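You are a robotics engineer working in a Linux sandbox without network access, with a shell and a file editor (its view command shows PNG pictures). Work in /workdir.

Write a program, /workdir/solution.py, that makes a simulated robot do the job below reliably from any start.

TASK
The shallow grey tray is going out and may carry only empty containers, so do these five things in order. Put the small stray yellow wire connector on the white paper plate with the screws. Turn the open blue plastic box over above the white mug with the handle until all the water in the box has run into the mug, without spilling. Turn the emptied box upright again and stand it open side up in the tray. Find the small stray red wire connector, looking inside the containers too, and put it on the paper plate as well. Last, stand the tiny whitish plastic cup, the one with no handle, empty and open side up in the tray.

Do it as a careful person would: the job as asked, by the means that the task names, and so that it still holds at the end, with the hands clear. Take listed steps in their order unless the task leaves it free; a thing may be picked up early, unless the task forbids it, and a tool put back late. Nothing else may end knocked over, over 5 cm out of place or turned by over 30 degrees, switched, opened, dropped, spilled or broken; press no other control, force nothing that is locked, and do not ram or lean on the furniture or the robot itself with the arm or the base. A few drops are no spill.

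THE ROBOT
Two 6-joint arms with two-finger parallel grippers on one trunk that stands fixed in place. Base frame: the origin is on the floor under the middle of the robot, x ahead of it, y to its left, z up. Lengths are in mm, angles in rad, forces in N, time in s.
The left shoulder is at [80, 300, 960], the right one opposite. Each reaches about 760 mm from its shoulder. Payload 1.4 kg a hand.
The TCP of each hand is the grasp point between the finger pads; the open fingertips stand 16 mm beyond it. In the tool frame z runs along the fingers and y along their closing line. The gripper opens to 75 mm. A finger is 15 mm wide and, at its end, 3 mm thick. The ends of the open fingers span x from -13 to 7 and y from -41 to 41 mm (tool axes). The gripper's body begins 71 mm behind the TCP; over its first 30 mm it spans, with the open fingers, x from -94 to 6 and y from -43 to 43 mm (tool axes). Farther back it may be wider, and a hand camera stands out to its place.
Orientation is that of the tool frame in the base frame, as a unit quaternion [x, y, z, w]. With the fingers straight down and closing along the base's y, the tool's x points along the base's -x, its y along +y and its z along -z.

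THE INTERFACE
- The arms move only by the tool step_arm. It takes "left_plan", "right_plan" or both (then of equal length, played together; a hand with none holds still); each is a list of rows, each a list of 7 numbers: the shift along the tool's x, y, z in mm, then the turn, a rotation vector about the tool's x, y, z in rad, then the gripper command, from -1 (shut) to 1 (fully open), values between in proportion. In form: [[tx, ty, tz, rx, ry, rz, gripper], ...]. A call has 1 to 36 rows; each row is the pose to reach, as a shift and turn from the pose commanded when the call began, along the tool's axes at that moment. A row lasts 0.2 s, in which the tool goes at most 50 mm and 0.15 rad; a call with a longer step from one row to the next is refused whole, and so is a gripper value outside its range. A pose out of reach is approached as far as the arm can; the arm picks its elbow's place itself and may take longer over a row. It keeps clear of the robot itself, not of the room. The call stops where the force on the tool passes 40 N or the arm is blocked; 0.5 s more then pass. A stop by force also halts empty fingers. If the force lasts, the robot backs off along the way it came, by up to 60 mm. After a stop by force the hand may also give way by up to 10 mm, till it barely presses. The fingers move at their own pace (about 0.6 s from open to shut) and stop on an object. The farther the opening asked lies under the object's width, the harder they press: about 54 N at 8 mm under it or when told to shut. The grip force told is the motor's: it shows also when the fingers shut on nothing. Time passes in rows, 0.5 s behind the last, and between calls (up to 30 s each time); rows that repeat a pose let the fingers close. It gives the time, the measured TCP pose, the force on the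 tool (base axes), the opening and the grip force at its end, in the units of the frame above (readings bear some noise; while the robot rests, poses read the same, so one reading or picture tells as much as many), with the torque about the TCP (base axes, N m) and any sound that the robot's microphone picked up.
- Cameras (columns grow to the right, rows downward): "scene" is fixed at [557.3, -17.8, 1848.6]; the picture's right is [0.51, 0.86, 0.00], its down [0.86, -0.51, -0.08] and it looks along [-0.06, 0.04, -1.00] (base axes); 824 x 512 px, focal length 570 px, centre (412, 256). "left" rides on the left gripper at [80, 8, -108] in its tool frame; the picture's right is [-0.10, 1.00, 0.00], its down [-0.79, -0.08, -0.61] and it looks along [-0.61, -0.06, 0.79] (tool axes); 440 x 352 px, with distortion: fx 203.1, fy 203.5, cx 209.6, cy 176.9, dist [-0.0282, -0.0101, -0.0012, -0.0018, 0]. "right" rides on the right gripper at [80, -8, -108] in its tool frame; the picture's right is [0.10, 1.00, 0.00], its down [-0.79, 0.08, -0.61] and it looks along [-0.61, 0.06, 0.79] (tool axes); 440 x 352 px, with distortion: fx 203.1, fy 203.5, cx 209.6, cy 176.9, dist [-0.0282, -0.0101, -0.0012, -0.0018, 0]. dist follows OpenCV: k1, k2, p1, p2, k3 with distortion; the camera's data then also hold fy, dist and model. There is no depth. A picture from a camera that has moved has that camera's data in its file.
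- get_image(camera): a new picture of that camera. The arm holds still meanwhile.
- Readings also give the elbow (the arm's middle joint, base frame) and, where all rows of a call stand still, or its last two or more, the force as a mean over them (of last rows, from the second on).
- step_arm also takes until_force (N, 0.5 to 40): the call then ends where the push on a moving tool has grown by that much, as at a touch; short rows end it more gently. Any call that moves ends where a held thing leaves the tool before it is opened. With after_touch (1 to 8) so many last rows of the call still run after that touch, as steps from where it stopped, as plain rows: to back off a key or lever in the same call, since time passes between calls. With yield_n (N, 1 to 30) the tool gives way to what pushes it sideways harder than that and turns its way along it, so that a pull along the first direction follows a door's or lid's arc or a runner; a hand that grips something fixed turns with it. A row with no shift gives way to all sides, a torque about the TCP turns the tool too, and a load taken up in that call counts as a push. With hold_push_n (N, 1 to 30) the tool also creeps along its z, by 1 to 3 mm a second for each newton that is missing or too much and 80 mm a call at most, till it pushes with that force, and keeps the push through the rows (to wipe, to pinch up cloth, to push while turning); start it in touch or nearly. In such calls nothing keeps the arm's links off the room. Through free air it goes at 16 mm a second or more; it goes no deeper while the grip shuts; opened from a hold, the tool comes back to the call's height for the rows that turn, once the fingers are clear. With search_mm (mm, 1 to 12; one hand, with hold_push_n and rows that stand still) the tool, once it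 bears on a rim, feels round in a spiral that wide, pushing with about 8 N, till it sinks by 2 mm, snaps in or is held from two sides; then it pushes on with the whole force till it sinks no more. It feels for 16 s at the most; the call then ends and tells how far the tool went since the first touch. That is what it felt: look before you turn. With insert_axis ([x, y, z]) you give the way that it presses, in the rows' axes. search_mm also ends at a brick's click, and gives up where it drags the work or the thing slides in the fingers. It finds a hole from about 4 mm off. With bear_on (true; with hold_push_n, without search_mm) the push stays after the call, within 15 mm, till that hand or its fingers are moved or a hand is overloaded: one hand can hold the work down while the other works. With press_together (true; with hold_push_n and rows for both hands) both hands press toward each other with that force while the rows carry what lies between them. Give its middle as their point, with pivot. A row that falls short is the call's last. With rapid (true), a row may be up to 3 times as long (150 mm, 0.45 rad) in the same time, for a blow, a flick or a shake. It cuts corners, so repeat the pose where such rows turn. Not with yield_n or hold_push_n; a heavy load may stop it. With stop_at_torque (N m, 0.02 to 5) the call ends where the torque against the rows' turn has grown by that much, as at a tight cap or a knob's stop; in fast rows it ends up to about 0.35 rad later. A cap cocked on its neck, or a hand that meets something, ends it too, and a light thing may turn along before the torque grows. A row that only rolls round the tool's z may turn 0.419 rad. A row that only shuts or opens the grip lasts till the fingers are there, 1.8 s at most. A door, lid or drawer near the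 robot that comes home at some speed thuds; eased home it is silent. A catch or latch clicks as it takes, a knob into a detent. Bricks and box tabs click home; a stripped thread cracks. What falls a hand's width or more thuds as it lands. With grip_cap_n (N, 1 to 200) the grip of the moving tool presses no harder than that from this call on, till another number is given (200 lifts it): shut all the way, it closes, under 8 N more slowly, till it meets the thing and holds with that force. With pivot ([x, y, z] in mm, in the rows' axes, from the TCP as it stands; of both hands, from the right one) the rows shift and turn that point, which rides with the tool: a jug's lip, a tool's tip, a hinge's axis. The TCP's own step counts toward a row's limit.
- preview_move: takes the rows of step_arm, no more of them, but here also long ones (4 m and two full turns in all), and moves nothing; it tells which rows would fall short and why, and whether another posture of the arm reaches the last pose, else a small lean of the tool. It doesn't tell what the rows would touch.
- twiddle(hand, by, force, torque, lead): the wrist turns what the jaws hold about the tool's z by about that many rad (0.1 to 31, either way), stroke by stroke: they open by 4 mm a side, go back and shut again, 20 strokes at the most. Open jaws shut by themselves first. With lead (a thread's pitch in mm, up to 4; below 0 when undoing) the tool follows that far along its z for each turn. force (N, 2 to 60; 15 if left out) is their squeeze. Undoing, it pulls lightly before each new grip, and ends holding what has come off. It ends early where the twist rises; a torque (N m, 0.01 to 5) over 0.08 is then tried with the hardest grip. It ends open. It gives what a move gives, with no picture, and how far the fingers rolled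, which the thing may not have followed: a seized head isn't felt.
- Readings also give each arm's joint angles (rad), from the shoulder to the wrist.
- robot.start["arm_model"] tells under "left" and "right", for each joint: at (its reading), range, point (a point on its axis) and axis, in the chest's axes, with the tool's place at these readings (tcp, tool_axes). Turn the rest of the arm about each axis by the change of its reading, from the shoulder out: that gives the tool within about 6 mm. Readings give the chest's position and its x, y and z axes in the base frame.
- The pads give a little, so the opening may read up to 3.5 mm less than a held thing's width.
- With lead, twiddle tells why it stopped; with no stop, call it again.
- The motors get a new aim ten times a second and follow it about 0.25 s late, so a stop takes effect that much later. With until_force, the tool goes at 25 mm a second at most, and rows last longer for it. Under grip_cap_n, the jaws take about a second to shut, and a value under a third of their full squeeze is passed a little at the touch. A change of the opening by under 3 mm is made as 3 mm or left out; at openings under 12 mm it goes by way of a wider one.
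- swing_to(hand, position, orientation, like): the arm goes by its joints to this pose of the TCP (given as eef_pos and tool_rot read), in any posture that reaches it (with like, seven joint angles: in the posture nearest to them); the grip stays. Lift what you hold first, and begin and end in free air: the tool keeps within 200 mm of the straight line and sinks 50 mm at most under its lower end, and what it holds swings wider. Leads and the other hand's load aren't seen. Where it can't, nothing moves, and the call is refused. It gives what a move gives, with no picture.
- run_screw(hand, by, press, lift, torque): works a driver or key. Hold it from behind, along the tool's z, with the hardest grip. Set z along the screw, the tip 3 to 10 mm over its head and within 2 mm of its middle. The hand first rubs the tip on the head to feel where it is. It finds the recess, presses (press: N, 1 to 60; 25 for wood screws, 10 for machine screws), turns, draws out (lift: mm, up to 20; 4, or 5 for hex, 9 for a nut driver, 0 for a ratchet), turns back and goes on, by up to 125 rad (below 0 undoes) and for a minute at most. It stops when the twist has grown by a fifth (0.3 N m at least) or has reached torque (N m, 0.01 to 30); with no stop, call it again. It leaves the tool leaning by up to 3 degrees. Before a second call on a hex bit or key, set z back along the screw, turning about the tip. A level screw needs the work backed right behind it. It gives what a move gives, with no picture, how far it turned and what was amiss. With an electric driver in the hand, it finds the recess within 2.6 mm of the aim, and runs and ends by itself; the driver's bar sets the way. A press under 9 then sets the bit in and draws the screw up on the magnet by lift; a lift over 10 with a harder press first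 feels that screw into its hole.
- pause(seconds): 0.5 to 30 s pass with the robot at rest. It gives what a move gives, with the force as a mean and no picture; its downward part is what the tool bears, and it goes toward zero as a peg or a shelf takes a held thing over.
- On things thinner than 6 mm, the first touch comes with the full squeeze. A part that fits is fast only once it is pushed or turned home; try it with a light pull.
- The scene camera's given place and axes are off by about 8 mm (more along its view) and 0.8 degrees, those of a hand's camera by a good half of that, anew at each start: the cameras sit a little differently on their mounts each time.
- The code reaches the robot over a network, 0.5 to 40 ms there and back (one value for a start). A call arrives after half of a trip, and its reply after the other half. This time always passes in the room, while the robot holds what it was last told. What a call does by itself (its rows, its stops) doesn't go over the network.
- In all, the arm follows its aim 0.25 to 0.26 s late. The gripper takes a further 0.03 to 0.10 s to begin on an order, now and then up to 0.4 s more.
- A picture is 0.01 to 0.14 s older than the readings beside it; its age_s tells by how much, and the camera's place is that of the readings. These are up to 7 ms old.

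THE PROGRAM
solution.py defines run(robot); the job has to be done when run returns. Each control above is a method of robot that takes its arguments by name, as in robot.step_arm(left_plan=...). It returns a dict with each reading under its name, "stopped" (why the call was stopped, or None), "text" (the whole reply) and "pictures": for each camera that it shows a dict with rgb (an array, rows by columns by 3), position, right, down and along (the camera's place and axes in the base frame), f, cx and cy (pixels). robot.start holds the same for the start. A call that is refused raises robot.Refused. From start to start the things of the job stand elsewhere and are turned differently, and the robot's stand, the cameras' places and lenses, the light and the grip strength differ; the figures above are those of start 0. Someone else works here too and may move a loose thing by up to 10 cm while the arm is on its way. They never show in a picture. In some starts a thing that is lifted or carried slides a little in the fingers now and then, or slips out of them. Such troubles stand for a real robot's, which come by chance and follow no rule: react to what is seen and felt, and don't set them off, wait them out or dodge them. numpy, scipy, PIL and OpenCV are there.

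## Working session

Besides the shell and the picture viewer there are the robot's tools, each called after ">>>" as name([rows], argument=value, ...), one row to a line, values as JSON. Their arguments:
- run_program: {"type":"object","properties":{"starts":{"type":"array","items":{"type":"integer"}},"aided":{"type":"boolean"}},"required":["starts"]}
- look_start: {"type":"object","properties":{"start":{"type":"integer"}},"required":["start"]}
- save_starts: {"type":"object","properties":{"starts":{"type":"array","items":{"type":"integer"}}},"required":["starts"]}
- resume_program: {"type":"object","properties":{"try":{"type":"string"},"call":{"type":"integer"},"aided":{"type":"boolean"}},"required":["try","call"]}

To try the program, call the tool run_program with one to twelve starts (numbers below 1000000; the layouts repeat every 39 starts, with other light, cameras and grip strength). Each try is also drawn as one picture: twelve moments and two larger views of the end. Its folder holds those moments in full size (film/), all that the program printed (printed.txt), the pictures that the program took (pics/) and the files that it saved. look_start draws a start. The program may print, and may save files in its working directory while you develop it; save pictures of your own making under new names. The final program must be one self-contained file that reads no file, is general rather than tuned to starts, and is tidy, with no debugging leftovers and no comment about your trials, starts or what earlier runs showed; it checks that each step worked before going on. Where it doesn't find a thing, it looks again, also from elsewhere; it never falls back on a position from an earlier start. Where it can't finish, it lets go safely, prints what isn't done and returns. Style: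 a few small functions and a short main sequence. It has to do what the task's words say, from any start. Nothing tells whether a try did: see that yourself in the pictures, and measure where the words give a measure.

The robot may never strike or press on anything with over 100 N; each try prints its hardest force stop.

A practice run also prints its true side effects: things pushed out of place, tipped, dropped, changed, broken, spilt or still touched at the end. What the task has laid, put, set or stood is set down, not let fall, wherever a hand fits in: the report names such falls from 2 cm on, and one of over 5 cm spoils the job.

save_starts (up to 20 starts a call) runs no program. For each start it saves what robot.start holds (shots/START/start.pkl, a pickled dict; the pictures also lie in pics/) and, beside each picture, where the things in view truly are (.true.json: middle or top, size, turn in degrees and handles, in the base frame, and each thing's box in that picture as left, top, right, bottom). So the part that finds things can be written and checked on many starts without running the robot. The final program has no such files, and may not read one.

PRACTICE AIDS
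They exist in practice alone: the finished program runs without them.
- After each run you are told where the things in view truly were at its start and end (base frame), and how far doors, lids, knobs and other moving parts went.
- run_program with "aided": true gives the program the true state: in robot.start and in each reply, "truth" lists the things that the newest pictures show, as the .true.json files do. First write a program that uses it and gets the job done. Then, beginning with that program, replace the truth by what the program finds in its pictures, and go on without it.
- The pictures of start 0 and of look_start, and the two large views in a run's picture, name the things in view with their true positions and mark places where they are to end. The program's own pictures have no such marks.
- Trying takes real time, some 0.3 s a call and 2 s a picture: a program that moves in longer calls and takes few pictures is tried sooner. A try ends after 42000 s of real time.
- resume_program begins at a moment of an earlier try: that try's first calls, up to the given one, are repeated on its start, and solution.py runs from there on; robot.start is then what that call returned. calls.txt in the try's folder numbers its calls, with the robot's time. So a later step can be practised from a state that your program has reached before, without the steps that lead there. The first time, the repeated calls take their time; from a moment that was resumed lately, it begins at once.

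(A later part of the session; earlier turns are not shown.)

```bash
cd /workdir; sed -n 800,1190p solution.py
```

```text
            return (q - self.terms[:6] + self.terms[6:12] * self.MIDDLE) / (1 + self.terms[6:12])
        q = undo(0)
        return undo(self.likeness(q) @ self.weights) if exact else q

    def learn(self, q, pose):
        self.q, self.seen = np.r_[self.q, [q]], np.r_[self.seen, [pose]]
        covariance = self.likeness(self.q) + 0.2 * np.eye(len(self.q))
        whiten = inv(np.linalg.cholesky(covariance))

        def misfit(scaled):
            return np.r_[(whiten @ gap(self.trend(self.q, scaled * self.PRIOR), self.seen) / self.REST).ravel(), scaled]

        self.terms = least_squares(misfit, self.terms / self.PRIOR, max_nfev=6).x * self.PRIOR
        self.weights = np.linalg.solve(covariance, gap(self.trend(self.q, self.terms), self.seen))


# ---------------------------------------------------------------- moving and looking

LAG = np.radians([0.15, 0.62, 0.25, 0.25, 0.23, 0.25])      # how far friction keeps each joint behind its aim
DOUBT = {'box': 0.006, 'cup': 0.015}                        # the loss of match that each mm of a slide has to make up for
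SEARCHES = ((4, 30), (7.5, 40), (14, 55), (22, 55))          # ever wider searches for the hand, and the evidence each needs
PARKED = np.array([-1.05, 0.25, 1.3, 1.15, 1.57, 0])


def clearance(points, things):
    """The least distance of clouds of points (..., n, 3) from the things, the bench and the robot's chest."""
    x, y, z = np.moveaxis(points, -1, 0)
    least = np.minimum.reduce([z - BENCH, np.maximum(x - 168, z - 865), np.hypot(x - 60, np.abs(y) - 300) - 70])
    for name, pose in things.items():
        least = np.minimum(least, SHAPES[name].distance((points - pose[:3, 3]) @ pose[:3, :3]))
    return least.min(-1)


def tilt(pose):
    return np.arccos(np.clip(pose[..., 2, 2], -1, 1))


class Arm:
    """One arm. Poses are true poses of its tool.

    `load` names what it holds with `grip`. `seat` is that thing's planned pose in the tool, `held` its measured one,
    and `source` its pose on the bench when it was taken.
    """

    def __init__(self, robot, side):
        self.robot, self.side = robot, side
        self.link = Linkage(robot.start, side)
        self.drift = Drift(self.link)
        self.lead, self.opening, self.mount = np.zeros(6), OPEN, None
        self.load = self.grip = self.seat = self.held = self.source = None
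        self.note(robot.start)

    def note(self, reply):
        self.read = frame(reply[self.side + '_eef_pos'], Rotation.from_quat(reply[self.side + '_tool_rot']).as_matrix())
        self.q, self.width = self.link.inverse(self.read), reply[self.side + '_grip_width']

    @property
    def pose(self):
        return self.drift.pose(self.q)

    def slack(self, poses):
        """How far the joints are from their limits at these poses; negative where one cannot be reached."""
        return self.link.slack(self.drift.joints(poses, exact=False))

    def solve(self, poses, point=(0, 0, 0)):
        """Joint readings for poses. Where a joint is at its limit the tool turns amiss, but this point of it keeps its place."""
        q, (low, high) = self.link.bounded(self.drift.joints(poses)), (self.link.low, self.link.high)
        for _ in range(4):
            trials = self.drift.pose(q[..., None, :] + 1e-4 * np.eye(7, 6))
            miss = gap(trials @ frame(point), poses[..., None, :, :] @ frame(point)) * [1, 1, 1, 50, 50, 50]
            slopes = (miss[..., 6:, :] - miss[..., :6, :]) * 1e4 * ((low < q) & (q < high))[..., None]
            step = np.linalg.solve(slopes @ np.swapaxes(slopes, -1, -2) + 300 * np.eye(6), slopes @ miss[..., 6, :, None])
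            q = np.clip(q + np.clip(step[..., 0], -0.1, 0.1), low, high)
        return q

    def cloud(self):
        """Points of the hand and its load, in the tool frame."""
        points = hand_points(self.width)
        return np.r_[points, apply(self.held, SHAPES[self.load].skin(32, 5))] if self.load else points

    def headroom(self):
        return apply(self.pose, self.cloud())[:, 2].min() - BENCH

    def mask(self, view):
        """Marks the pixels that this arm covers in a picture from above."""
        view.cover(apply(self.pose, self.cloud()), 5)
        joints, girth = self.link.forward(self.q, joints=True)[1], 42 * np.r_[np.eye(3), -np.eye(3)]
        for start, end in zip(joints[1:], joints[2:]):
            view.cover(np.r_[start + girth, end + girth], 3)

    def play(self, joints, **options):
        """Runs through joint readings, one to a row, leading each joint by its friction."""
        for first in range(0, len(joints), 36):
            origin, last, rows = inv(self.link.forward(self.q + self.lead)), self.q, []
            for q in joints[first:first + 36]:
                self.lead, last = np.clip(self.lead + 6 * (q - last), -LAG, LAG), q
                step = origin @ self.link.forward(q + self.lead)
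                rows.append([*step[:3, 3], *rotvec(step[:3, :3]), 2 * self.opening / OPEN - 1])
            reply = self.robot.step_arm(**{self.side + '_plan': np.array(rows).tolist()}, **options)
            self.note(reply)
            if self.load and self.width < self.grip.widths[0]:
                lost, self.load = self.load, None
                raise Failed(f'the {lost} slipped out of the fingers')
            short = gap(self.read, self.link.forward(last))
            if reply['stopped'] or norm(short[:3]) > 30 or norm(short[3:]) > 0.17:
                raise Failed(f"the {self.side} arm did not arrive ({reply['stopped'] or 'it fell short'})")

    def sweep(self, joints, pace=1.0):
        """Follows a line of joint readings, easing in and out."""
        joints = np.r_[[self.q], joints]
        poses = self.link.forward(joints)
        steps = gap(poses[:-1], poses[1:])
        run = np.r_[0, np.cumsum(np.maximum(norm(steps[:, :3]) / 36, norm(steps[:, 3:]) / 0.11) / pace + 1e-6)]
        count = int(run[-1]) + 4
        speed = np.minimum(np.minimum(np.arange(count) + 0.5, count - 0.5 - np.arange(count)), 3)
        at = np.r_[np.cumsum(speed) / speed.sum(), 1] * run[-1]
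        self.play(np.array([np.interp(at, run, column) for column in joints.T]).T)

    def slide(self, goal, corrections=3):
        """Goes straight to a pose and corrects what friction leaves."""
        self.sweep(self.solve(between(self.pose, goal, np.linspace(0.1, 1, 10))), 0.4)
        for _ in range(corrections):
            if norm(gap(self.pose, goal)[:3]) > 1.5:
                self.play(self.solve(np.array([goal] * 2)))

    def way(self, last, rise):
        """Joint readings from here to last, with the shoulder raised by an angle on the way and the load kept upright."""
        share = np.linspace(0, 1, 41)[:, None]
        along, hump = ramp(share, 0.6 * rise, 1 - 0.6 * rise), rise * ramp(np.abs(share - 0.5), 0.5, 0.25)
        joints = self.q + along * (last - self.q)
        if self.load:
            poses = self.drift.pose(joints)
            up = (poses @ self.held)[:, :3, 2]
            joints = self.solve(nudged(poses, np.c_[0 * up, np.cross(up, up[0] + along * (up[-1] - up[0]))]))
        return self.link.bounded(joints + hump * [0, -1, 0, 1, 0, 0])

    def route(self, goal, things):
        """The lowest way to goal that is clear, and over which the box cannot spill."""
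        last, cloud, best = self.solve(goal), self.cloud(), (np.inf, None)
        for rise in (0, 0.08, 0.16, 0.25, 0.35):
            joints = self.way(last, rise)
            poses = self.drift.pose(joints)
            tilts = tilt(poses @ self.held) if self.load == 'box' else np.zeros(1)
            if np.abs(np.diff(joints, axis=0)).max() > 0.3 or tilts.max() > max(tilts[0], tilts[-1]) + 0.2:
                continue
            room, from_ends = clearance(apply(poses, cloud), things), norm(poses[:, None, :3, 3] - poses[[0, -1], :3, 3])
            wanted = np.minimum(room[[0, -1]] + 0.2 * from_ends, 35).min(1)
            lack = np.max((wanted - room) / np.maximum(wanted, 8))
            if lack < 0.15:
                return joints
            best = min(best, (lack, joints), key=lambda entry: entry[0])
        if best[0] > 0.5:
            raise Failed(f'there is no clear way for the {self.side} hand')
        return best[1]

    def go(self, goal, things):
        self.sweep(self.route(goal, things), 0.45 if self.load == 'box' else 0.8 if self.load else 1)

    def rise(self, height):
        self.slide(shifted(self.pose, height * UP), corrections=0)

    def fingers(self, opening, force=200):
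        self.opening = opening
        self.play(np.array([self.q] * 3), grip_cap_n=force)

    def picture(self):
        """A picture from this hand's camera, posed in the tool frame."""
        view = View(self.robot.get_image(camera=self.side)['pictures'][self.side])
        view.pose = inv(self.read) @ view.pose if self.mount is None else self.mount
        return view

    def seated(self, held):
        """The nearest pose of the load that the pads allow: slid along them and turned about the closing line."""
        return nudged(self.seat, gap(self.seat, held) * [1, 0, 1, 0, 1, 0])

    def gauge(self, view, bench):
        """Measures from a picture, posed in the tool frame, how a container has slid in the fingers."""
        view = view.only(tints(view.rgb, bench.white)['blue']) if self.load == 'box' else view
        around = {name: inv(self.pose) @ pose for name, pose in bench.things.items()}
        last, fits = self.seated(self.held), []
        for turn in (None, 0, -0.1, 0.1):
            held = last
            if turn is not None:
                held = refine(view, self.load, frame(turn=about('y', turn)) @ last, around, [6, 0, 6, 0, 0.05, 0], WIDE)[0]
            held, match = refine(view, self.load, held, around, [1.5, 0.8, 1.5, 0.012, 0.025, 0.012])
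            slide = gap(last, held)
            fits.append(((match or 0) - DOUBT[self.load] * np.hypot(norm(slide[:3]), 60 * norm(slide[3:])), held))
        match, held = max(fits, key=lambda fit: fit[0])
        self.held = held if match > 0.15 else self.held

    def locate(self, view, q, bench):
        """Learns where the hand truly was when it took a picture at these joint readings, and poses the picture there."""
        tool = self.drift.pose(q)
        known = self.drift.likeness(q).max(initial=0) > 0.3
        view.pose = tool @ self.mount
        cover_hand(view, tool, self.width)
        if self.load:
            view.cover(apply(tool @ self.held, SHAPES[self.load].skin()), 6)
        for doubt, needed in SEARCHES[0 if known else 1 if len(self.drift.q) else 2:]:
            view.pose = tool @ self.mount
            if track(view, bench.ground, bench.things, tool[:3, 3], doubt) > needed:
                self.drift.learn(q, view.pose @ inv(self.mount))
                break
        view.pose = self.drift.pose(q) @ self.mount
        return view

    def look(self, bench):
        view = self.picture()
        if self.load in DOUBT:
            self.gauge(view, bench)
        return self.locate(view, self.q, bench)

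    def look_out(self, swing, bench):
        """Looks from high above the bench, with the arm swung inward by an angle."""
        self.go(self.drift.pose(np.r_[swing, PARKED[1:]]), bench.things)
        return self.look(bench)


def prepare(robot):
    """Moves the arms out of the scene camera's way, takes in the bench and calibrates both hands."""
    arms, firsts = [Arm(robot, side) for side in ('left', 'right')], []
    for arm in arms:
        q, views = arm.q, []
        for share in (0, 0.5, 1):
            if share:
                arm.sweep(q + np.array([[share - 0.25], [share]]) * (PARKED - q))
            views.append(arm.picture())
        arm.mount = find_mount(views, arm.width)
        firsts.append((views[0], q))
    bench = Bench(robot)
    for arm, first in zip(arms, firsts):
        arm.locate(*first, bench)
    return bench, arms


# ---------------------------------------------------------------- choosing grips, places and the pour

DOWN = np.diag([-1.0, 1.0, -1.0])
HOVER = 65.0                        # the hand comes straight down from this far above a grip, and goes up as far
ALL_ROUND = range(0, 360, 15)

# A grip brings the tool point `pad` to one of the thing's `points`. Of the turns, leans and rolls (degrees) the lean
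# `ideal` is liked best. The fingers come `opening` wide, press with `force`, and must stop within `widths`.
Grip = namedtuple('Grip', 'points pad turns leans rolls ideal opening force widths')
STANDING = Grip([(0, 0, 15), (0, 0, 18)], (-1, 0, 7), ALL_ROUND, range(-36, 1, 4), (0,), -20, 25, 15, (6, 22))
LYING = Grip([(-2, 0, z) for z in (6, 7.5, 9)], (0, 0, 12), (0, -15, 15, 180, 165, 195), range(-45, 46, 5), (-8, 0, 8),
             -10, 26, 15, (6, 24))
LENGTHWISE = LYING._replace(points=[(0, 0, z) for z in (6, 7.5, 9)], turns=(90, 80, 100, 270, 260, 280), opening=38, widths=(6, 30))
LAID = frame((0, 0, 14), DOWN @ about('y', -0.55)) @ frame((0, 0, -12))      # the hold in which those two grips let go
RIM = Grip([(0, 0, 31)], (-6, 0, -1), ALL_ROUND, range(-36, 9, 6), (-11, 0, 11), -15, 69, 5, (42, 60))
ACROSS = Grip([(x, 0, 45) for x in (0, -15, 15)], (-4, 0, 0), (0, 180), range(-50, 51, 10), (0,), -20, OPEN, 200, (50, 62))
END_WALL = Grip([(x, 0, 56) for x in (-46, 46)], (2, 0, 5), (90, 270), range(-45, 16, 10), (0,), -25, 28, 200, (0.8, 14))
GRIPS = {'yellow': STANDING, 'red': STANDING, 'cup': RIM, 'box': ACROSS}


def combinations(*lists):
    return [column.ravel() for column in np.meshgrid(*lists, indexing='ij')]


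def strain(slack, least=0.01):
    """The cost of working near a joint's limit."""
    return np.where(slack < least, np.inf, 4 * ramp(slack, 0.18, 0) ** 2)


def crowding(room, least, enough):
    """The cost of working near other things."""
    return np.where(room < least, np.inf, 3 * ramp(room, enough, least) ** 2)


def reach_cost(arm, name, tools, opening, things):
    """The cost of coming straight down to these tool poses, opened round a thing, and of going up again."""
    cost = strain(np.min([arm.slack(shifted(tools, rise * UP)) for rise in (0, HOVER / 2, HOVER)], 0))
    fit, points = np.isfinite(cost), hand_points(opening)
    tips, body = points[:, 2] > -22, points[:, 2] < -69
    for part, near, least, enough in ((tips, things, 1, 6), (~tips & ~body, without(things, name), 4, 16), (body, things, 6, 20)):
        room = [clearance(apply(shifted(tools[fit], rise * UP), points[part]), near) for rise in (0, 12, 30, HOVER)]
        cost[fit] += crowding(np.min(room, 0), least, enough)
    cost[fit] += crowding(clearance(apply(shifted(tools[fit], HOVER * UP), points), things), 7, 20)
    return cost


def holds(arm, name, grip, things):
    """Tool poses, in the thing's own frame, by which this arm can take it, after their costs; the best come first."""
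    point, turn, lean, roll = combinations(range(len(grip.points)), grip.turns, grip.leans, grip.rolls)
    turned = about('z', np.radians(turn)) @ DOWN @ about('x', np.radians(roll)) @ about('y', np.radians(lean))
    tools = frame(np.array(grip.points)[point], turned) @ frame(-np.array(grip.pad))
    cost = ((lean - grip.ideal) / 35) ** 2 + (roll / 15) ** 2 + 0.35 * (point > 0) + 0.2 * RNG.random(len(point))
    cost += reach_cost(arm, name, things[name] @ tools, grip.opening, things)
    return [(cost[i], tools[i]) for i in np.argsort(cost) if np.isfinite(cost[i])]


def spots(name, bench):
    """Where a thing may stand on the plate or in the tray, with the cost of each place."""
    things = without(bench.things, name)
    base = things[GOALS[name]]
    x, y, turn = combinations(np.arange(-70, 71, 10), np.arange(-70, 71, 10), np.radians(ALL_ROUND))
    poses = base @ frame(np.c_[x, y, np.full(len(x), SHAPES[GOALS[name]].floor)], about('z', turn))
    if name in CONNECTORS:
        screws = apply(base, bench.screws)
        cost = crowding(norm(poses[:, None, :2, 3] - screws[:, :2]).min(1, initial=99), 10, 24) + crowding(78 - np.hypot(x, y), 8, 20)
        for other in set(CONNECTORS) & set(things):
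            cost += crowding(norm(poses[:, :2, 3] - things[other][:2, 3]), 25, 45)
    else:
        ring = apply(poses, SHAPES[name].ring(SHAPES[name].height, count=32)[0])
        cost = crowding(-SHAPES['tray'].beside(apply(inv(base), ring)).max(1), 8, 18)
        ring[..., 2] = BENCH + 50
        cost += crowding(clearance(ring, without(things, 'tray')), 8, 25)
        if name == 'box':
            end = apply(base, np.array([[55 * -np.sign(base[1, 0]), 0, 50]]))       # the end that stays free for the cup
            cost += crowding(SHAPES['box'].beside(apply(inv(poses), end))[:, 0], 25, 85)
    return poses[np.isfinite(cost)], cost[np.isfinite(cost)]


def handier_spots(arm, bench):
    """Free places on the bench top, near the box, where it would point more toward this arm; with their costs."""
    box, others = bench.things['box'], without(bench.things, 'box')
    share, aside, turn = combinations(np.arange(0, 0.6, 0.08), range(-45, 46, 15), np.radians(ALL_ROUND))
    inward = gap(box, others['tray'])[:3] * [1, 1, 0]
    places = box[:3, 3] + np.outer(share, inward) + np.outer(aside, unit(np.cross(UP, inward)))
    poses, out = frame(places, about('z', turn)), (places - arm.link.base)[:, :2]
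    cost = np.maximum(norm(out) - 440, 0) / 40 + 3 * np.sum(unit(out) * poses[:, :2, 1], 1) ** 2 + (aside / 45) ** 2 + 2 * share
    cost += crowding(clearance(apply(poses, SHAPES['box'].ring(38)[0]), others), 15, 38)
    foot = bench.ground.project(apply(poses, SHAPES['box'].ring(0)[0]))
    fit = np.isfinite(cost) & (sample(bench.top.astype(np.float32), foot).mean(1) > 0.85)
    return poses[fit], cost[fit]


def best_spot(arm, name, grip, hold, places, things):
    """The cheapest of the places for a thing in this hold: its cost and its pose."""
    poses, cost = places
    if grip in (LYING, LENGTHWISE):
        poses = poses @ LAID @ inv(hold)
    order = np.argsort(cost + strain(arm.slack(poses @ hold)) + strain(arm.slack(shifted(poses @ hold, HOVER * UP))))[:80]
    cost = cost[order] + reach_cost(arm, name, poses[order] @ hold, grip.opening, without(things, name))
    return (cost.min(), poses[order[cost.argmin()]]) if len(order) else (np.inf, None)


def spout(way):
    """The corner of the box's rim that is lowest when it tilts this way."""
    return np.stack([46 * np.sign(np.cos(way)), 27 * np.sign(np.sin(way)), 70 + 0 * way], -1)


def pour_path(mug, pour, share):
    """Poses of the box at shares of a pour, with its spout over the mug.

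    A pour is: the way of the tilt in the box's own frame, its first and last heading, and the last tilt.
    """
    way, first, last, angle = pour.T
    course, angle = first + np.multiply.outer(share, last - first), np.multiply.outer(share, angle)
    turn = about('z', course) @ about('y', angle) @ about('z', -way)
    height = np.interp(np.degrees(angle), (0, 30, 40, 50, 60, 80, 100), (90, 78, 59, 45, 37, 25, 20))
    lip = mug[:3, 3] - 10 * about('z', course)[..., 0] + np.multiply.outer(SHAPES['mug'].height + height, UP)
    return frame(lip - np.einsum('...ij,...j', turn, spout(way)), turn)


def best_pour(arm, hold, things, reserve):
    """The cheapest way to empty the box in this hold with this reserve (rad) in the joints: its cost and the pour."""
    ways = np.radians([quarter + side * off for quarter in (0, 180) for side in (-1, 1) for off in (25, 40, 55, 70)])
    way, last, angle = combinations(ways, np.radians(np.arange(0, 360, 10)), np.radians([105, 115, 125]))
    cost = ((np.abs(np.sin(way)) - 0.6) / 0.3) ** 2 + ((np.radians(125) - angle) / 0.2) ** 2
    fit = np.argsort(cost + strain(arm.slack(pour_path(things['mug'], np.c_[way, last, last, angle], 1) @ hold), reserve))[:80]
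    pick, swing = combinations(fit, np.radians([0, -20, 20, -45, 45]))
    pours = np.c_[way[pick], last[pick] + swing, last[pick], angle[pick]]
    boxes = pour_path(things['mug'], pours, np.linspace(0, 1, 11))
    cost = cost[pick] + swing ** 2 + strain(arm.slack(boxes @ hold).min(0), reserve)
    fit, others = np.argsort(cost)[:30], without(things, 'box')
    cost = cost[fit] + crowding(clearance(apply(boxes[:, fit] @ hold, hand_points(57)), others).min(0), 10, 30)
    cost += crowding(clearance(apply(boxes[:, fit], SHAPES['box'].skin()), without(others, 'mug')).min(0), 5, 18)
    return cost.min(), pours[fit[cost.argmin()]]


def loosened(grip):
    """The grip with more leans and rolls to choose from, for a thing in a tight place."""
    return grip._replace(leans=range(-54, 25, 6), rolls=(-24, -12, 0, 12, 24))


Plan = namedtuple('Plan', 'cost arm grip hold')


def best_plan(arm, name, grip, places, things, pouring=False):
    """The hold that best serves the whole of a thing's trip to one of the places."""
    best = Plan(np.inf, arm, grip, None)
    for cost, hold in holds(arm, name, grip, things):
        if cost < best.cost and pouring:
            cost += best_pour(arm, hold, things, 0.04)[0]
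        if cost < best.cost:
            cost += best_spot(arm, name, grip, hold, places, things)[0]
        if cost < best.cost:
            best = Plan(cost, arm, grip, hold)
    return best
```

```bash
cd /workdir; sed -n 1190,1400p solution.py
```

```text
# ---------------------------------------------------------------- the steps

def pick(plan, name, bench):
    """Takes a thing by the planned hold and lifts it."""
    arm, grip, hold = plan[1:]
    if hold is None:
        raise Failed(f'there is no way to take the {name}')
    if not len(arm.drift.q):                                        # no picture has shown yet where this hand truly is
        arm.look_out(0.4, bench)
    arm.grip, arm.opening = grip, grip.opening
    arm.go(shifted(bench.things[name] @ hold, HOVER * UP), bench.things)
    bench.watch(arm)
    for height in (min(SHAPES[name].height - hold[2, 3] + 22, 45), 0):
        bench.check(arm.look(bench), name)
        arm.slide(shifted(bench.things[name] @ hold, height * UP))
    arm.fingers(0, grip.force)
    if not grip.widths[0] < arm.width < grip.widths[1]:
        raise Failed(f'the fingers missed the {name}')
    arm.load, arm.source, arm.seat = name, bench.things.pop(name), inv(hold)
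    arm.held = arm.seated(inv(arm.pose) @ arm.source)
    bench.view.cover(apply(arm.source, SHAPES[name].skin()), 2)
    arm.rise(HOVER)
    arm.look(bench)


def set_down(arm, spot, bench, base=None):
    """Carries the load to a spot, on the container named base if any, and lets it go there."""
    name = arm.load
    arm.go(shifted(spot @ inv(arm.held), HOVER * UP), bench.things)
    bench.watch(arm)
    for height, corrections in ((14, 1), (1, 0)):
        view = arm.look(bench)
        if base:
            on_base = inv(bench.things[base]) @ spot
            bench.check(view, base)
            spot = bench.things[base] @ on_base
        arm.slide(shifted(spot @ inv(arm.held), height * UP), corrections)
    bench.things[name], arm.load = spot, None
    arm.fingers(arm.grip.opening)
    arm.rise(HOVER)


def put(arm, places, bench, base=None):
    cost, spot = best_spot(arm, arm.load, arm.grip, inv(arm.held), places, bench.things)
    if not np.isfinite(cost):
        raise Failed(f'there is no free place for the {arm.load}')
    set_down(arm, spot, bench, base)


def pour(arm, bench):
    """Turns the box over above the mug, lets it drain, and turns it upright again."""
    cost, how = best_pour(arm, inv(arm.held), bench.things, 0)
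    if not np.isfinite(cost):
        raise Failed('there is no way to turn the box over above the mug')
    lip = spout(how[0])

    def boxes(start, end):
        return pour_path(bench.things['mug'], how, np.linspace(start, end, 19))

    def joints(start, end):
        return arm.solve(boxes(start, end) @ inv(arm.held), (arm.held @ frame(lip))[:3, 3])

    arm.go(boxes(0, 0)[0] @ inv(arm.held), bench.things)
    bench.watch(arm)
    try:
        for share in np.arange(6) / 6:
            view = arm.look(bench)
            if share < 0.3:                                         # no water runs yet
                bench.check(view, 'mug')
                miss = gap(arm.drift.pose(joints(share, 1)) @ arm.held @ frame(lip), boxes(share, 1) @ frame(lip))
                if norm(miss[:, :3]).max() > 4 or norm(miss[:, 3:]).max() > 0.12:
                    raise Failed('the rest of the pour is out of reach')
            arm.sweep(joints(share, share + 1 / 6), 0.25)
        arm.play(np.array([arm.q] * 20))
        if tilt(arm.pose @ arm.held) < np.radians(97):
            raise Failed('the box did not turn over far enough')
        bench.pours += 1
    finally:
        if arm.load:
            arm.sweep(joints(tilt(arm.pose @ arm.held) / how[3], 0), 0.7)
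    arm.look(bench)


def withdraw(arm, bench):
    """Clears the view from above: an empty hand parks, a loaded one draws back and up."""
    if not arm.load and not arm.opening:
        arm.fingers(arm.grip.opening)
    if arm.headroom() < 45:
        arm.rise(HOVER - arm.headroom())
    if arm.load:
        out = (arm.pose[:3, 3] - arm.link.base) * [1, 1, 0]
        arm.go(shifted(arm.pose, unit(out) * max(340 - norm(out), -200) + (140 - arm.headroom()) * UP), bench.things)
    elif np.abs(arm.q - PARKED).max() > 0.1:
        arm.go(arm.drift.pose(PARKED), bench.things)


def scout(arms, name, bench):
    """Looks with the hands' cameras, from several places, for a thing that does not show from above."""
    for arm in arms:
        for swing in (0, 0.35, 0.7):
            found = bench.find(arm.look_out(swing, bench), name)
            if found:
                break
        withdraw(arm, bench)
        if found:
            return
    raise Failed(f'the {name} is nowhere to be seen')


def wet(bench):
    """Whether the box has to be poured out: it has not been yet, or water still shows in it after one pour."""
    return bench.pours == 0 or (bench.pours == 1 and 'box' in set(bench.things) - bench.unseen and bench.box_blueness() < 0.3)


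def unfinished(bench):
    """The things that the last survey did not show where they belong, in the order of the job."""
    return [name for name, goal in GOALS.items()
            if not {name, goal} <= set(bench.things) - bench.unseen or goal not in holders(bench.things[name], bench.things)
            or bench.due[name] > 0 or (name == 'box' and wet(bench))]


def choose(arms, name, bench, pouring):
    """The plan for a thing's trip. The arm that is nearer to it all takes it, unless the other does much better."""
    stops = np.array([bench.things[name][:3, 3], bench.things[GOALS[name]][:3, 3]])
    arms = sorted(arms, key=lambda arm: norm(stops - arm.link.base).sum())
    usual, places = GRIPS[name], spots(name, bench)
    for grip in [LYING, LENGTHWISE] if name in bench.lying else [usual] if name == 'box' else [usual, loosened(usual)]:
        near, far = (best_plan(arm, name, grip, places, bench.things, pouring) for arm in arms)
        plan = far if far.cost + 3 < near.cost else near
        if plan.cost < 9:
            break
    return plan


def move(arms, name, bench):
    """Brings a thing to where it belongs; the box is poured out on its way."""
    pouring = name == 'box' and wet(bench)
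    arm = next((arm for arm in arms if arm.load), None)
    bench.due[name] -= 1
    for needed in {name, GOALS[name], 'mug' if pouring else name} & bench.unseen:
        if arm:
            raise Failed(f'the {needed} is out of sight')
        scout(arms, needed, bench)
    if arm is None:
        plan = choose(arms, name, bench, pouring)
        if pouring and plan.cost > 9 + 20 * bench.turns:
            return turn_box(plan.arm, bench)
        pick(plan, name, bench)
        arm = plan.arm
    if pouring:
        pour(arm, bench)
    put(arm, spots(name, bench), bench, GOALS[name])
    bench.due[name] = 0


def turn_box(arm, bench):
    """Sets the box, which cannot be taken for pouring as it stands, where it can."""
    places = handier_spots(arm, bench)
    plans = [best_plan(arm, 'box', grip, places, bench.things) for grip in (ACROSS, END_WALL)]
    pick(min(plans, key=lambda plan: plan.cost), 'box', bench)
    put(arm, places, bench)
    bench.turns += 1


def put_back(arms, bench):
    """Returns what the hands hold to where it stood, and parks them."""
    for arm in arms:
        withdraw(arm, bench)
        if arm.load:
            set_down(arm, arm.source, bench)
            withdraw(arm, bench)


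def run(robot):
    try:
        bench, arms = prepare(robot)
    except (Failed, robot.Refused) as trouble:
        print(f'Nothing is done: {trouble}.')
        return
    todo, setbacks = list(GOALS), 0
    for attempts_left in range(20, -1, -1):
        try:
            if setbacks > 1 or not attempts_left:
                put_back(arms, bench)
            for arm in arms:
                withdraw(arm, bench)
            bench.survey(arms)
            todo = [arm.load for arm in arms if arm.load] + unfinished(bench)
            if todo and attempts_left:
                move(arms, todo[0], bench)
            setbacks = 0
        except (Failed, robot.Refused) as trouble:
            print(f'Setback: {trouble}.')
            setbacks += 1
        if not todo:
            print('The job is done.')
            return
    print('Not done: ' + '; '.join(f'the {name} to the {GOALS[name]}' for name in todo) + '.')
```

>>> run_program(starts=[5025,4994,4997,4999,5001,5005,5009,5013,5017,5020,5023,5028])

```text
start 5025: the program ran to its end; ended at 233 s after 125 calls; force stops 0; side effects: none; picture: runs/023_start5025/film.png
truly, at the start (base frame, mm): wire connector middle [495.0, 42.0, 764.0], turned 135.0 degrees; paper plate middle [680.0, -122.0, 757.0], turned 135.0 degrees; single outlet box middle [574.0, 194.0, 782.0], turned -36.0 degrees; mug middle [670.0, 93.0, 795.0], turned -45.0 degrees; fixings tray middle [495.0, 42.0, 767.0], turned 135.0 degrees; wire connector middle [370.0, -161.0, 764.0], turned 135.0 degrees; small cup middle [370.0, -161.0, 763.0], turned 135.0 degrees; cleated plank top middle [522.0, -218.0, 719.0], turned 135.0 degrees; drink can middle [463.0, -164.0, 808.0], turned 150.0 degrees; wooden stake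 middle [476.0, -443.0, 755.0], turned 138.0 degrees; wooden stake middle [570.0, -360.0, 755.0], turned 141.0 degrees; work glove middle [226.0, -199.0, 754.0]; wood screw middle [629.0, -144.0, 756.0], turned 135.0 degrees; wood screw middle [674.0, -163.0, 756.0], turned 150.0 degrees; wood screw middle [650.0, -117.0, 756.0], turned 125.0 degrees; wood screw middle [694.0, -136.0, 756.0], turned 140.0 degrees
truly, at the end (base frame, mm): wire connector middle [627.0, -163.0, 765.0], turned 104.0 degrees; paper plate middle [680.0, -122.0, 757.0], turned 135.0 degrees; single outlet box middle [456.0, 78.0, 786.0], turned -45.0 degrees; mug middle [670.0, 93.0, 795.0], turned -45.0 degrees; fixings tray middle [495.0, 42.0, 767.0], turned 135.0 degrees; wire connector middle [619.0, -113.0, 765.0], turned -120.0 degrees; small cup middle [517.0, -7.0, 767.0], turned -164.0 degrees; wooden stake middle [476.0, -443.0, 755.0], turned 138.0 degrees
The job is done.

start 4994: the program ran to its end; ended at 239 s after 128 calls; force stops 0; side effects: none; picture: runs/023_start4994/film.png
truly, at the start (base frame, mm): wire connector middle [495.0, 42.0, 764.0], turned 135.0 degrees; paper plate middle [680.0, -122.0, 757.0], turned 135.0 degrees; single outlet box middle [580.0, 287.0, 782.0], turned -176.0 degrees; mug middle [672.0, 151.0, 795.0], turned -42.0 degrees; fixings tray middle [495.0, 42.0, 767.0], turned 135.0 degrees; wire connector middle [370.0, -161.0, 764.0], turned 135.0 degrees; small cup middle [370.0, -161.0, 763.0], turned 135.0 degrees; cleated plank top middle [522.0, -218.0, 719.0], turned 135.0 degrees; drink can middle [463.0, -164.0, 808.0], turned 150.0 degrees; wooden stake middle [476.0, -443.0, 755.0],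 turned 138.0 degrees; wooden stake middle [570.0, -360.0, 755.0], turned 141.0 degrees; work glove middle [226.0, -199.0, 754.0]; wood screw middle [629.0, -144.0, 756.0], turned 135.0 degrees; wood screw middle [674.0, -163.0, 756.0], turned 150.0 degrees; wood screw middle [650.0, -117.0, 756.0], turned 125.0 degrees; wood screw middle [694.0, -136.0, 756.0], turned 140.0 degrees
truly, at the end (base frame, mm): wire connector middle [624.0, -113.0, 765.0], turned 165.0 degrees; paper plate middle [680.0, -122.0, 757.0], turned 135.0 degrees; single outlet box middle [460.0, 82.0, 786.0], turned -46.0 degrees; mug middle [672.0, 151.0, 795.0], turned -42.0 degrees; fixings tray middle [495.0, 42.0, 767.0], turned 135.0 degrees; wire connector middle [638.0, -171.0, 765.0], turned 61.0 degrees; small cup middle [512.0, 1.0, 767.0], turned -134.0 degrees; work glove middle [58.0, -428.0, 754.0]; wooden stake middle [476.0, -443.0, 755.0], turned 138.0 degrees
Setback: the cup is not where it was.
The job is done.

start 4997: the program ran to its end; ended at 223 s after 115 calls; force stops 0; side effects: none; picture: runs/023_start4997/film.png
truly, at the start (base frame, mm): wire connector middle [460.0, 78.0, 764.0], turned 135.0 degrees; paper plate middle [645.0, -86.0, 757.0], turned 135.0 degrees; single outlet box middle [492.0, 250.0, 782.0], turned 33.0 degrees; mug middle [589.0, 153.0, 795.0], turned -128.0 degrees; fixings tray middle [460.0, 78.0, 767.0], turned 135.0 degrees; wire connector middle [334.0, -126.0, 764.0], turned 135.0 degrees; small cup middle [334.0, -126.0, 763.0], turned 135.0 degrees; wooden stake middle [440.0, -408.0, 755.0], turned 138.0 degrees; cleated plank top middle [487.0, -183.0, 719.0], turned 135.0 degrees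; wooden stake middle [535.0, -325.0, 755.0], turned 141.0 degrees; drink can middle [428.0, -128.0, 808.0], turned 150.0 degrees; work glove middle [191.0, -164.0, 754.0]; wood screw middle [594.0, -109.0, 756.0], turned 135.0 degrees; wood screw middle [639.0, -128.0, 756.0], turned 150.0 degrees; wood screw middle [614.0, -81.0, 756.0], turned 125.0 degrees; layout sheet middle [695.0, 431.0, 748.0], its own corners [[867.0, 471.0, 748.0], [699.0, 607.0, 745.0], [523.0, 390.0, 747.0], [691.0, 254.0, 744.0]], 100% lying open
truly, at the end (base frame, mm): wire connector middle [594.0, -91.0, 765.0], turned 165.0 degrees; paper plate middle [645.0, -86.0, 757.0], turned 135.0 degrees; single outlet box middle [420.0, 119.0, 786.0], turned 135.0 degrees; mug middle [589.0, 153.0, 795.0], turned -128.0 degrees; fixings tray middle [459.0, 78.0, 767.0], turned 135.0 degrees; wire connector middle [636.0, -150.0, 765.0], turned 61.0 degrees; small cup middle [477.0, 34.0, 767.0], turned -152.0 degrees; wooden stake middle [440.0, -408.0, 755.0], turned 138.0 degrees; work glove middle [23.0, -393.0, 754.0]
The job is done.

start 4999: the program ran to its end; ended at 212 s after 111 calls; force stops 0; side effects: none; picture: runs/023_start4999/film.png
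truly, at the start (base frame, mm): wire connector middle [424.0, 42.0, 764.0], turned 135.0 degrees; paper plate middle [610.0, -122.0, 757.0], turned 135.0 degrees; single outlet box middle [470.0, 201.0, 782.0], turned -45.0 degrees; mug middle [580.0, 115.0, 795.0], turned 32.0 degrees; fixings tray middle [424.0, 42.0, 767.0], turned 135.0 degrees; wire connector middle [299.0, -161.0, 764.0], turned 135.0 degrees; small cup middle [299.0, -161.0, 763.0], turned 135.0 degrees; drink can middle [393.0, -164.0, 808.0], turned 150.0 degrees; wooden stake middle [499.0, -360.0, 755.0], turned 141.0 degrees; cleated plank top middle [451.0, -218.0, 719.0], turned 135.0 degrees; wooden stake middle [405.0, -443.0, 755.0], turned 138.0 degrees; wood screw middle [559.0, -144.0, 756.0], turned 135.0 degrees; wood screw middle [603.0, -163.0, 756.0], turned 150.0 degrees; wood screw middle [579.0, -117.0, 756.0], turned 125.0 degrees; work glove middle [155.0, -199.0, 754.0]; wood screw middle [624.0, -136.0, 756.0], turned 140.0 degrees
truly, at the end (base frame, mm): wire connector middle [578.0, -79.0, 765.0], turned 180.0 degrees; paper plate middle [610.0, -122.0, 757.0], turned 135.0 degrees; single outlet box middle [386.0, 75.0, 786.0], turned -46.0 degrees; mug middle [580.0, 115.0, 795.0], turned 32.0 degrees; fixings tray middle [424.0, 42.0, 767.0], turned 135.0 degrees; wire connector middle [560.0, -124.0, 765.0], turned 89.0 degrees; small cup middle [455.0, 14.0, 767.0], turned 165.0 degrees; wooden stake middle [405.0, -443.0, 755.0], turned 138.0 degrees
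The job is done.

start 5001: the program ran to its end; ended at 223 s after 119 calls; force stops 0; side effects: none; picture: runs/023_start5001/film.png
truly, at the start (base frame, mm): wire connector middle [460.0, 78.0, 764.0], turned 135.0 degrees; paper plate middle [645.0, -86.0, 757.0], turned 135.0 degrees; single outlet box middle [535.0, 321.0, 782.0], turned -119.0 degrees; mug middle [575.0, 172.0, 795.0], turned -141.0 degrees; fixings tray middle [460.0, 78.0, 767.0], turned 135.0 degrees; wire connector middle [334.0, -126.0, 764.0], turned 135.0 degrees; small cup middle [334.0, -126.0, 763.0], turned 135.0 degrees; wooden stake middle [440.0, -408.0, 755.0], turned 138.0 degrees; cleated plank top middle [487.0, -183.0, 719.0], turned 135.0 degrees; wooden stake middle [535.0, -325.0, 755.0], turned 141.0 degrees; drink can middle [428.0, -128.0, 808.0], turned 150.0 degrees; work glove middle [191.0, -164.0, 754.0]; wood screw middle [594.0, -109.0, 756.0], turned 135.0 degrees; wood screw middle [639.0, -128.0, 756.0], turned 150.0 degrees; wood screw middle [614.0, -81.0, 756.0], turned 125.0 degrees; wood screw middle [659.0, -100.0, 756.0], turned 140.0 degrees
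truly, at the end (base frame, mm): wire connector middle [596.0, -87.0, 765.0], turned 165.0 degrees; paper plate middle [645.0, -86.0, 757.0], turned 135.0 degrees; single outlet box middle [423.0, 113.0, 786.0], turned -45.0 degrees; mug middle [575.0, 172.0, 795.0], turned -141.0 degrees; fixings tray middle [460.0, 78.0, 767.0], turned 135.0 degrees; wire connector middle [635.0, -147.0, 765.0], turned -165.0 degrees; small cup middle [480.0, 45.0, 767.0], turned 151.0 degrees; wooden stake middle [440.0, -408.0, 755.0], turned 138.0 degrees; work glove middle [23.0, -393.0, 754.0]
The job is done.

start 5005: the program ran to its end; ended at 265 s after 127 calls; force stops 0; side effects: none; picture: runs/023_start5005/film.png
truly, at the start (base frame, mm): wire connector middle [389.0, 7.0, 764.0], turned 135.0 degrees; paper plate middle [574.0, -157.0, 757.0], turned 135.0 degrees; single outlet box middle [539.0, 241.0, 783.0], turned 165.0 degrees; mug middle [608.0, 63.0, 795.0], turned -47.0 degrees; fixings tray middle [389.0, 7.0, 767.0], turned 135.0 degrees; wire connector middle [264.0, -196.0, 764.0], turned 135.0 degrees; small cup middle [264.0, -196.0, 763.0], turned 135.0 degrees; drink can middle [357.0, -199.0, 808.0], turned 150.0 degrees; wooden stake middle [464.0, -396.0, 755.0], turned 141.0 degrees; cleated plank top middle [416.0, -254.0, 719.0], turned 135.0 degrees; wooden stake middle [370.0, -478.0, 755.0], turned 138.0 degrees; wood screw middle [523.0, -180.0, 756.0], turned 135.0 degrees; wood screw middle [568.0, -199.0, 756.0], turned 150.0 degrees; wood screw middle [544.0, -152.0, 756.0], turned 125.0 degrees; wood screw middle [588.0, -171.0, 756.0], turned 140.0 degrees; layout sheet middle [624.0, 360.0, 748.0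], its own corners [[796.0, 400.0, 748.0], [628.0, 536.0, 745.0], [453.0, 320.0, 747.0], [620.0, 184.0, 744.0]], 100% lying open
truly, at the end (base frame, mm): wire connector middle [569.0, -113.0, 765.0], turned 30.0 degrees; paper plate middle [574.0, -157.0, 757.0], turned 135.0 degrees; single outlet box middle [360.0, 37.0, 786.0], turned -30.0 degrees; mug middle [608.0, 63.0, 795.0], turned -47.0 degrees; fixings tray middle [389.0, 7.0, 767.0], turned 135.0 degrees; wire connector middle [611.0, -120.0, 765.0], turned 46.0 degrees; small cup middle [415.0, -32.0, 767.0], turned -173.0 degrees; wooden stake middle [370.0, -478.0, 755.0], turned 138.0 degrees; cleated plank top middle [416.0, -254.0, 719.0], turned 135.0 degrees; wooden stake middle [464.0, -396.0, 755.0], turned 141.0 degrees
Setback: the tray is not where it was.
The job is done.

start 5009: the program ran to its end; ended at 235 s after 127 calls; force stops 0; side effects: none; picture: runs/023_start5009/film.png
truly, at the start (base frame, mm): wire connector middle [460.0, 7.0, 764.0], turned 135.0 degrees; paper plate middle [645.0, -157.0, 757.0], turned 135.0 degrees; single outlet box middle [539.0, 265.0, 783.0], turned 21.0 degrees; mug middle [630.0, 102.0, 795.0], turned 56.0 degrees; fixings tray middle [460.0, 7.0, 767.0], turned 135.0 degrees; wire connector middle [334.0, -196.0, 764.0], turned 135.0 degrees; small cup middle [334.0, -196.0, 763.0], turned 135.0 degrees; drink can middle [428.0, -199.0, 808.0], turned 150.0 degrees; cleated plank top middle [487.0, -254.0, 719.0], turned 135.0 degrees; wooden stake middle [535.0, -396.0, 755.0], turned 141.0 degrees; wooden stake middle [440.0, -478.0, 755.0], turned 138.0 degrees; work glove middle [191.0, -235.0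, 754.0]; wood screw middle [594.0, -180.0, 756.0], turned 135.0 degrees; wood screw middle [614.0, -152.0, 756.0], turned 125.0 degrees; wood screw middle [639.0, -199.0, 756.0], turned 150.0 degrees; wood screw middle [659.0, -171.0, 756.0], turned 140.0 degrees
truly, at the end (base frame, mm): wire connector middle [637.0, -219.0, 765.0], turned 180.0 degrees; paper plate middle [645.0, -157.0, 757.0], turned 135.0 degrees; single outlet box middle [424.0, 41.0, 786.0], turned 135.0 degrees; mug middle [630.0, 102.0, 795.0], turned 56.0 degrees; fixings tray middle [460.0, 7.0, 767.0], turned 135.0 degrees; wire connector middle [586.0, -153.0, 765.0], turned 88.0 degrees; small cup middle [509.0, -11.0, 767.0], turned 164.0 degrees; wooden stake middle [440.0, -478.0, 755.0], turned 138.0 degrees
Setback: the red has moved.
The job is done.

start 5013: the program ran to its end; ended at 241 s after 122 calls; force stops 0; side effects: none; picture: runs/023_start5013/film.png
truly, at the start (base frame, mm): wire connector middle [389.0, 7.0, 764.0], turned 135.0 degrees; paper plate middle [574.0, -157.0, 757.0], turned 135.0 degrees; single outlet box middle [457.0, 196.0, 782.0], turned 133.0 degrees; mug middle [572.0, 110.0, 795.0], turned -29.0 degrees; fixings tray middle [389.0, 7.0, 767.0], turned 135.0 degrees; wire connector middle [264.0, -196.0, 764.0], turned 135.0 degrees; small cup middle [264.0, -196.0, 763.0], turned 135.0 degrees; drink can middle [357.0, -199.0, 808.0], turned 150.0 degrees; wooden stake middle [464.0, -396.0, 755.0], turned 141.0 degrees; cleated plank top middle [416.0, -254.0, 719.0], turned 135.0 degrees; wooden stake middle [370.0, -478.0, 755.0], turned 138.0 degrees; wood screw middle [523.0, -180.0, 756.0],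 turned 135.0 degrees; wood screw middle [568.0, -199.0, 756.0], turned 150.0 degrees; wood screw middle [544.0, -152.0, 756.0], turned 125.0 degrees; wood screw middle [588.0, -171.0, 756.0], turned 140.0 degrees; layout sheet middle [624.0, 360.0, 748.0], its own corners [[796.0, 400.0, 748.0], [628.0, 536.0, 745.0], [453.0, 320.0, 747.0], [620.0, 184.0, 744.0]], 100% lying open
truly, at the end (base frame, mm): wire connector middle [581.0, -113.0, 765.0], turned 44.0 degrees; paper plate middle [574.0, -157.0, 757.0], turned 135.0 degrees; single outlet box middle [354.0, 45.0, 786.0], turned 134.0 degrees; mug middle [572.0, 110.0, 795.0], turned -29.0 degrees; fixings tray middle [389.0, 7.0, 767.0], turned 135.0 degrees; wire connector middle [523.0, -158.0, 765.0], turned -105.0 degrees; small cup middle [424.0, -10.0, 767.0], turned -179.0 degrees; wooden stake middle [370.0, -478.0, 755.0], turned 138.0 degrees; cleated plank top middle [416.0, -254.0, 719.0], turned 135.0 degrees; wooden stake middle [464.0, -396.0, 755.0], turned 141.0 degrees
The job is done.

start 5017: the program ran to its end; ended at 235 s after 119 calls; force stops 0; side effects: none; picture: runs/023_start5017/film.png
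truly, at the start (base frame, mm): wire connector middle [389.0, 7.0, 764.0], turned 135.0 degrees; paper plate middle [574.0, -157.0, 757.0], turned 135.0 degrees; single outlet box middle [510.0, 206.0, 782.0], turned 136.0 degrees; mug middle [564.0, 58.0, 795.0], turned -45.0 degrees; fixings tray middle [389.0, 7.0, 767.0], turned 135.0 degrees; wire connector middle [264.0, -196.0, 764.0], turned 135.0 degrees; small cup middle [264.0, -196.0, 763.0], turned 135.0 degrees; drink can middle [357.0, -199.0, 808.0], turned 150.0 degrees; wooden stake middle [464.0, -396.0, 755.0], turned 141.0 degrees; cleated plank top middle [416.0, -254.0, 719.0], turned 135.0 degrees; wooden stake middle [370.0, -478.0, 755.0], turned 138.0 degrees; wood screw middle [523.0, -180.0, 756.0], turned 135.0 degrees; wood screw middle [568.0, -199.0, 756.0], turned 150.0 degrees; wood screw middle [544.0, -152.0, 756.0], turned 125.0 degrees; wood screw middle [588.0, -171.0, 756.0], turned 140.0 degrees; layout sheet middle [624.0, 360.0, 748.0], its own corners [[796.0, 400.0, 748.0], [628.0, 536.0, 745.0], [453.0, 320.0, 747.0], [620.0, 184.0, 744.0]], 100% lying open
truly, at the end (base frame, mm): wire connector middle [544.0, -111.0, 765.0], turned 90.0 degrees; paper plate middle [574.0, -157.0, 757.0], turned 135.0 degrees; single outlet box middle [350.0, 40.0, 786.0], turned 134.0 degrees; mug middle [564.0, 58.0, 795.0], turned -45.0 degrees; fixings tray middle [389.0, 7.0, 767.0], turned 135.0 degrees; wire connector middle [595.0, -108.0, 765.0], turned 31.0 degrees; small cup middle [424.0, -10.0, 767.0], turned -176.0 degrees; wooden stake middle [370.0, -478.0, 755.0], turned 138.0 degrees; cleated plank top middle [416.0, -254.0, 719.0], turned 135.0 degrees; wooden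 stake middle [464.0, -396.0, 755.0], turned 141.0 degrees; work glove middle [-48.0, -464.0, 754.0]
The job is done.

start 5020: the program ran to its end; ended at 306 s after 153 calls; force stops 0; side effects: none; picture: runs/023_start5020/film.png
truly, at the start (base frame, mm): wire connector middle [389.0, 7.0, 764.0], turned 135.0 degrees; paper plate middle [574.0, -157.0, 757.0], turned 135.0 degrees; single outlet box middle [491.0, 278.0, 783.0], turned 120.0 degrees; mug middle [554.0, 92.0, 795.0], turned -155.0 degrees; fixings tray middle [389.0, 7.0, 767.0], turned 135.0 degrees; wire connector middle [264.0, -196.0, 764.0], turned 135.0 degrees; small cup middle [264.0, -196.0, 763.0], turned 135.0 degrees; drink can middle [357.0, -199.0, 808.0], turned 150.0 degrees; wooden stake middle [464.0, -396.0, 755.0], turned 141.0 degrees; cleated plank top middle [416.0, -254.0, 719.0], turned 135.0 degrees; wooden stake middle [370.0, -478.0, 755.0], turned 138.0 degrees; wood screw middle [523.0, -180.0, 756.0], turned 135.0 degrees; wood screw middle [568.0, -199.0, 756.0], turned 150.0 degrees; wood screw middle [544.0, -152.0, 756.0], turned 125.0 degrees; wood screw middle [588.0, -171.0, 756.0], turned 140.0 degrees; layout sheet middle [624.0, 360.0, 748.0], its own corners [[796.0, 400.0, 748.0], [628.0, 536.0, 745.0], [453.0, 320.0, 748.0], [620.0, 184.0, 744.0]], 100% lying open
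truly, at the end (base frame, mm): wire connector middle [577.0, -110.0, 765.0], turned -166.0 degrees; paper plate middle [574.0, -157.0, 757.0], turned 135.0 degrees; single outlet box middle [359.0, 36.0, 786.0], turned -29.0 degrees; mug middle [554.0, 92.0, 795.0], turned -155.0 degrees; fixings tray middle [389.0, 7.0, 767.0], turned 135.0 degrees; wire connector middle [538.0, -107.0, 765.0], turned 88.0 degrees; small cup middle [434.0, -11.0, 767.0], turned 48.0 degrees; wooden stake middle [370.0, -478.0, 755.0], turned 138.0 degrees; cleated plank top middle [416.0, -254.0, 719.0], turned 135.0 degrees; wooden stake middle [464.0, -396.0, 755.0], turned 141.0 degrees; work glove middle [-48.0, -464.0, 754.0]
Setback: the fingers missed the cup.
Setback: the fingers missed the cup.
The job is done.

start 5023: the program ran to its end; ended at 252 s after 128 calls; force stops 0; side effects: none; picture: runs/023_start5023/film.png
truly, at the start (base frame, mm): wire connector middle [424.0, 42.0, 764.0], turned 135.0 degrees; paper plate middle [610.0, -122.0, 757.0], turned 135.0 degrees; single outlet box middle [537.0, 269.0, 782.0], turned 21.0 degrees; mug middle [593.0, 138.0, 795.0], turned -113.0 degrees; fixings tray middle [424.0, 42.0, 767.0], turned 135.0 degrees; wire connector middle [299.0, -161.0, 764.0], turned 135.0 degrees; small cup middle [299.0, -161.0, 763.0], turned 135.0 degrees; drink can middle [393.0, -164.0, 808.0], turned 150.0 degrees; wooden stake middle [499.0, -360.0, 755.0], turned 141.0 degrees; cleated plank top middle [451.0, -218.0, 719.0], turned 135.0 degrees; wooden stake middle [405.0, -443.0, 755.0], turned 138.0 degrees; wood screw middle [559.0, -144.0, 756.0], turned 135.0 degrees; wood screw middle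 [603.0, -163.0, 756.0], turned 150.0 degrees; wood screw middle [579.0, -117.0, 756.0], turned 125.0 degrees; work glove middle [155.0, -199.0, 754.0]; wood screw middle [624.0, -136.0, 756.0], turned 140.0 degrees
truly, at the end (base frame, mm): wire connector middle [604.0, -83.0, 765.0], turned -179.0 degrees; paper plate middle [610.0, -122.0, 757.0], turned 135.0 degrees; single outlet box middle [387.0, 76.0, 786.0], turned 134.0 degrees; mug middle [593.0, 138.0, 795.0], turned -113.0 degrees; fixings tray middle [424.0, 42.0, 767.0], turned 135.0 degrees; wire connector middle [563.0, -122.0, 765.0], turned 31.0 degrees; small cup middle [466.0, 15.0, 767.0], turned -173.0 degrees; wooden stake middle [405.0, -443.0, 755.0], turned 138.0 degrees; work glove middle [-13.0, -428.0, 754.0]
Setback: the box slipped out of the fingers.
The job is done.

start 5028: the program ran to its end; ended at 227 s after 115 calls; force stops 0; side effects: none; picture: runs/023_start5028/film.png
truly, at the start (base frame, mm): wire connector middle [424.0, 42.0, 764.0], turned 135.0 degrees; paper plate middle [610.0, -122.0, 757.0], turned 135.0 degrees; single outlet box middle [489.0, 224.0, 782.0], turned 31.0 degrees; mug middle [562.0, 127.0, 795.0], turned -130.0 degrees; fixings tray middle [424.0, 42.0, 767.0], turned 135.0 degrees; wire connector middle [299.0, -161.0, 764.0], turned 135.0 degrees; small cup middle [299.0, -161.0, 763.0], turned 135.0 degrees; drink can middle [393.0, -164.0, 808.0], turned 150.0 degrees; wooden stake middle [499.0, -360.0, 755.0], turned 141.0 degrees; cleated plank top middle [451.0, -218.0, 719.0], turned 135.0 degrees; wooden stake middle [405.0, -443.0, 755.0], turned 138.0 degrees; wood screw middle [559.0, -144.0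, 756.0], turned 135.0 degrees; wood screw middle [603.0, -163.0, 756.0], turned 150.0 degrees; wood screw middle [579.0, -117.0, 756.0], turned 125.0 degrees; work glove middle [155.0, -199.0, 754.0]; wood screw middle [624.0, -136.0, 756.0], turned 140.0 degrees
truly, at the end (base frame, mm): wire connector middle [608.0, -74.0, 765.0], turned 165.0 degrees; paper plate middle [610.0, -122.0, 757.0], turned 135.0 degrees; single outlet box middle [389.0, 79.0, 786.0], turned 135.0 degrees; mug middle [562.0, 127.0, 795.0], turned -130.0 degrees; fixings tray middle [424.0, 42.0, 767.0], turned 135.0 degrees; wire connector middle [565.0, -124.0, 765.0], turned 30.0 degrees; small cup middle [438.0, 0.0, 767.0], turned 136.0 degrees; wooden stake middle [405.0, -443.0, 755.0], turned 138.0 degrees; work glove middle [-13.0, -428.0, 754.0]; cleated plank top middle [451.0, -218.0, 719.0], turned 135.0 degrees
The job is done.
```

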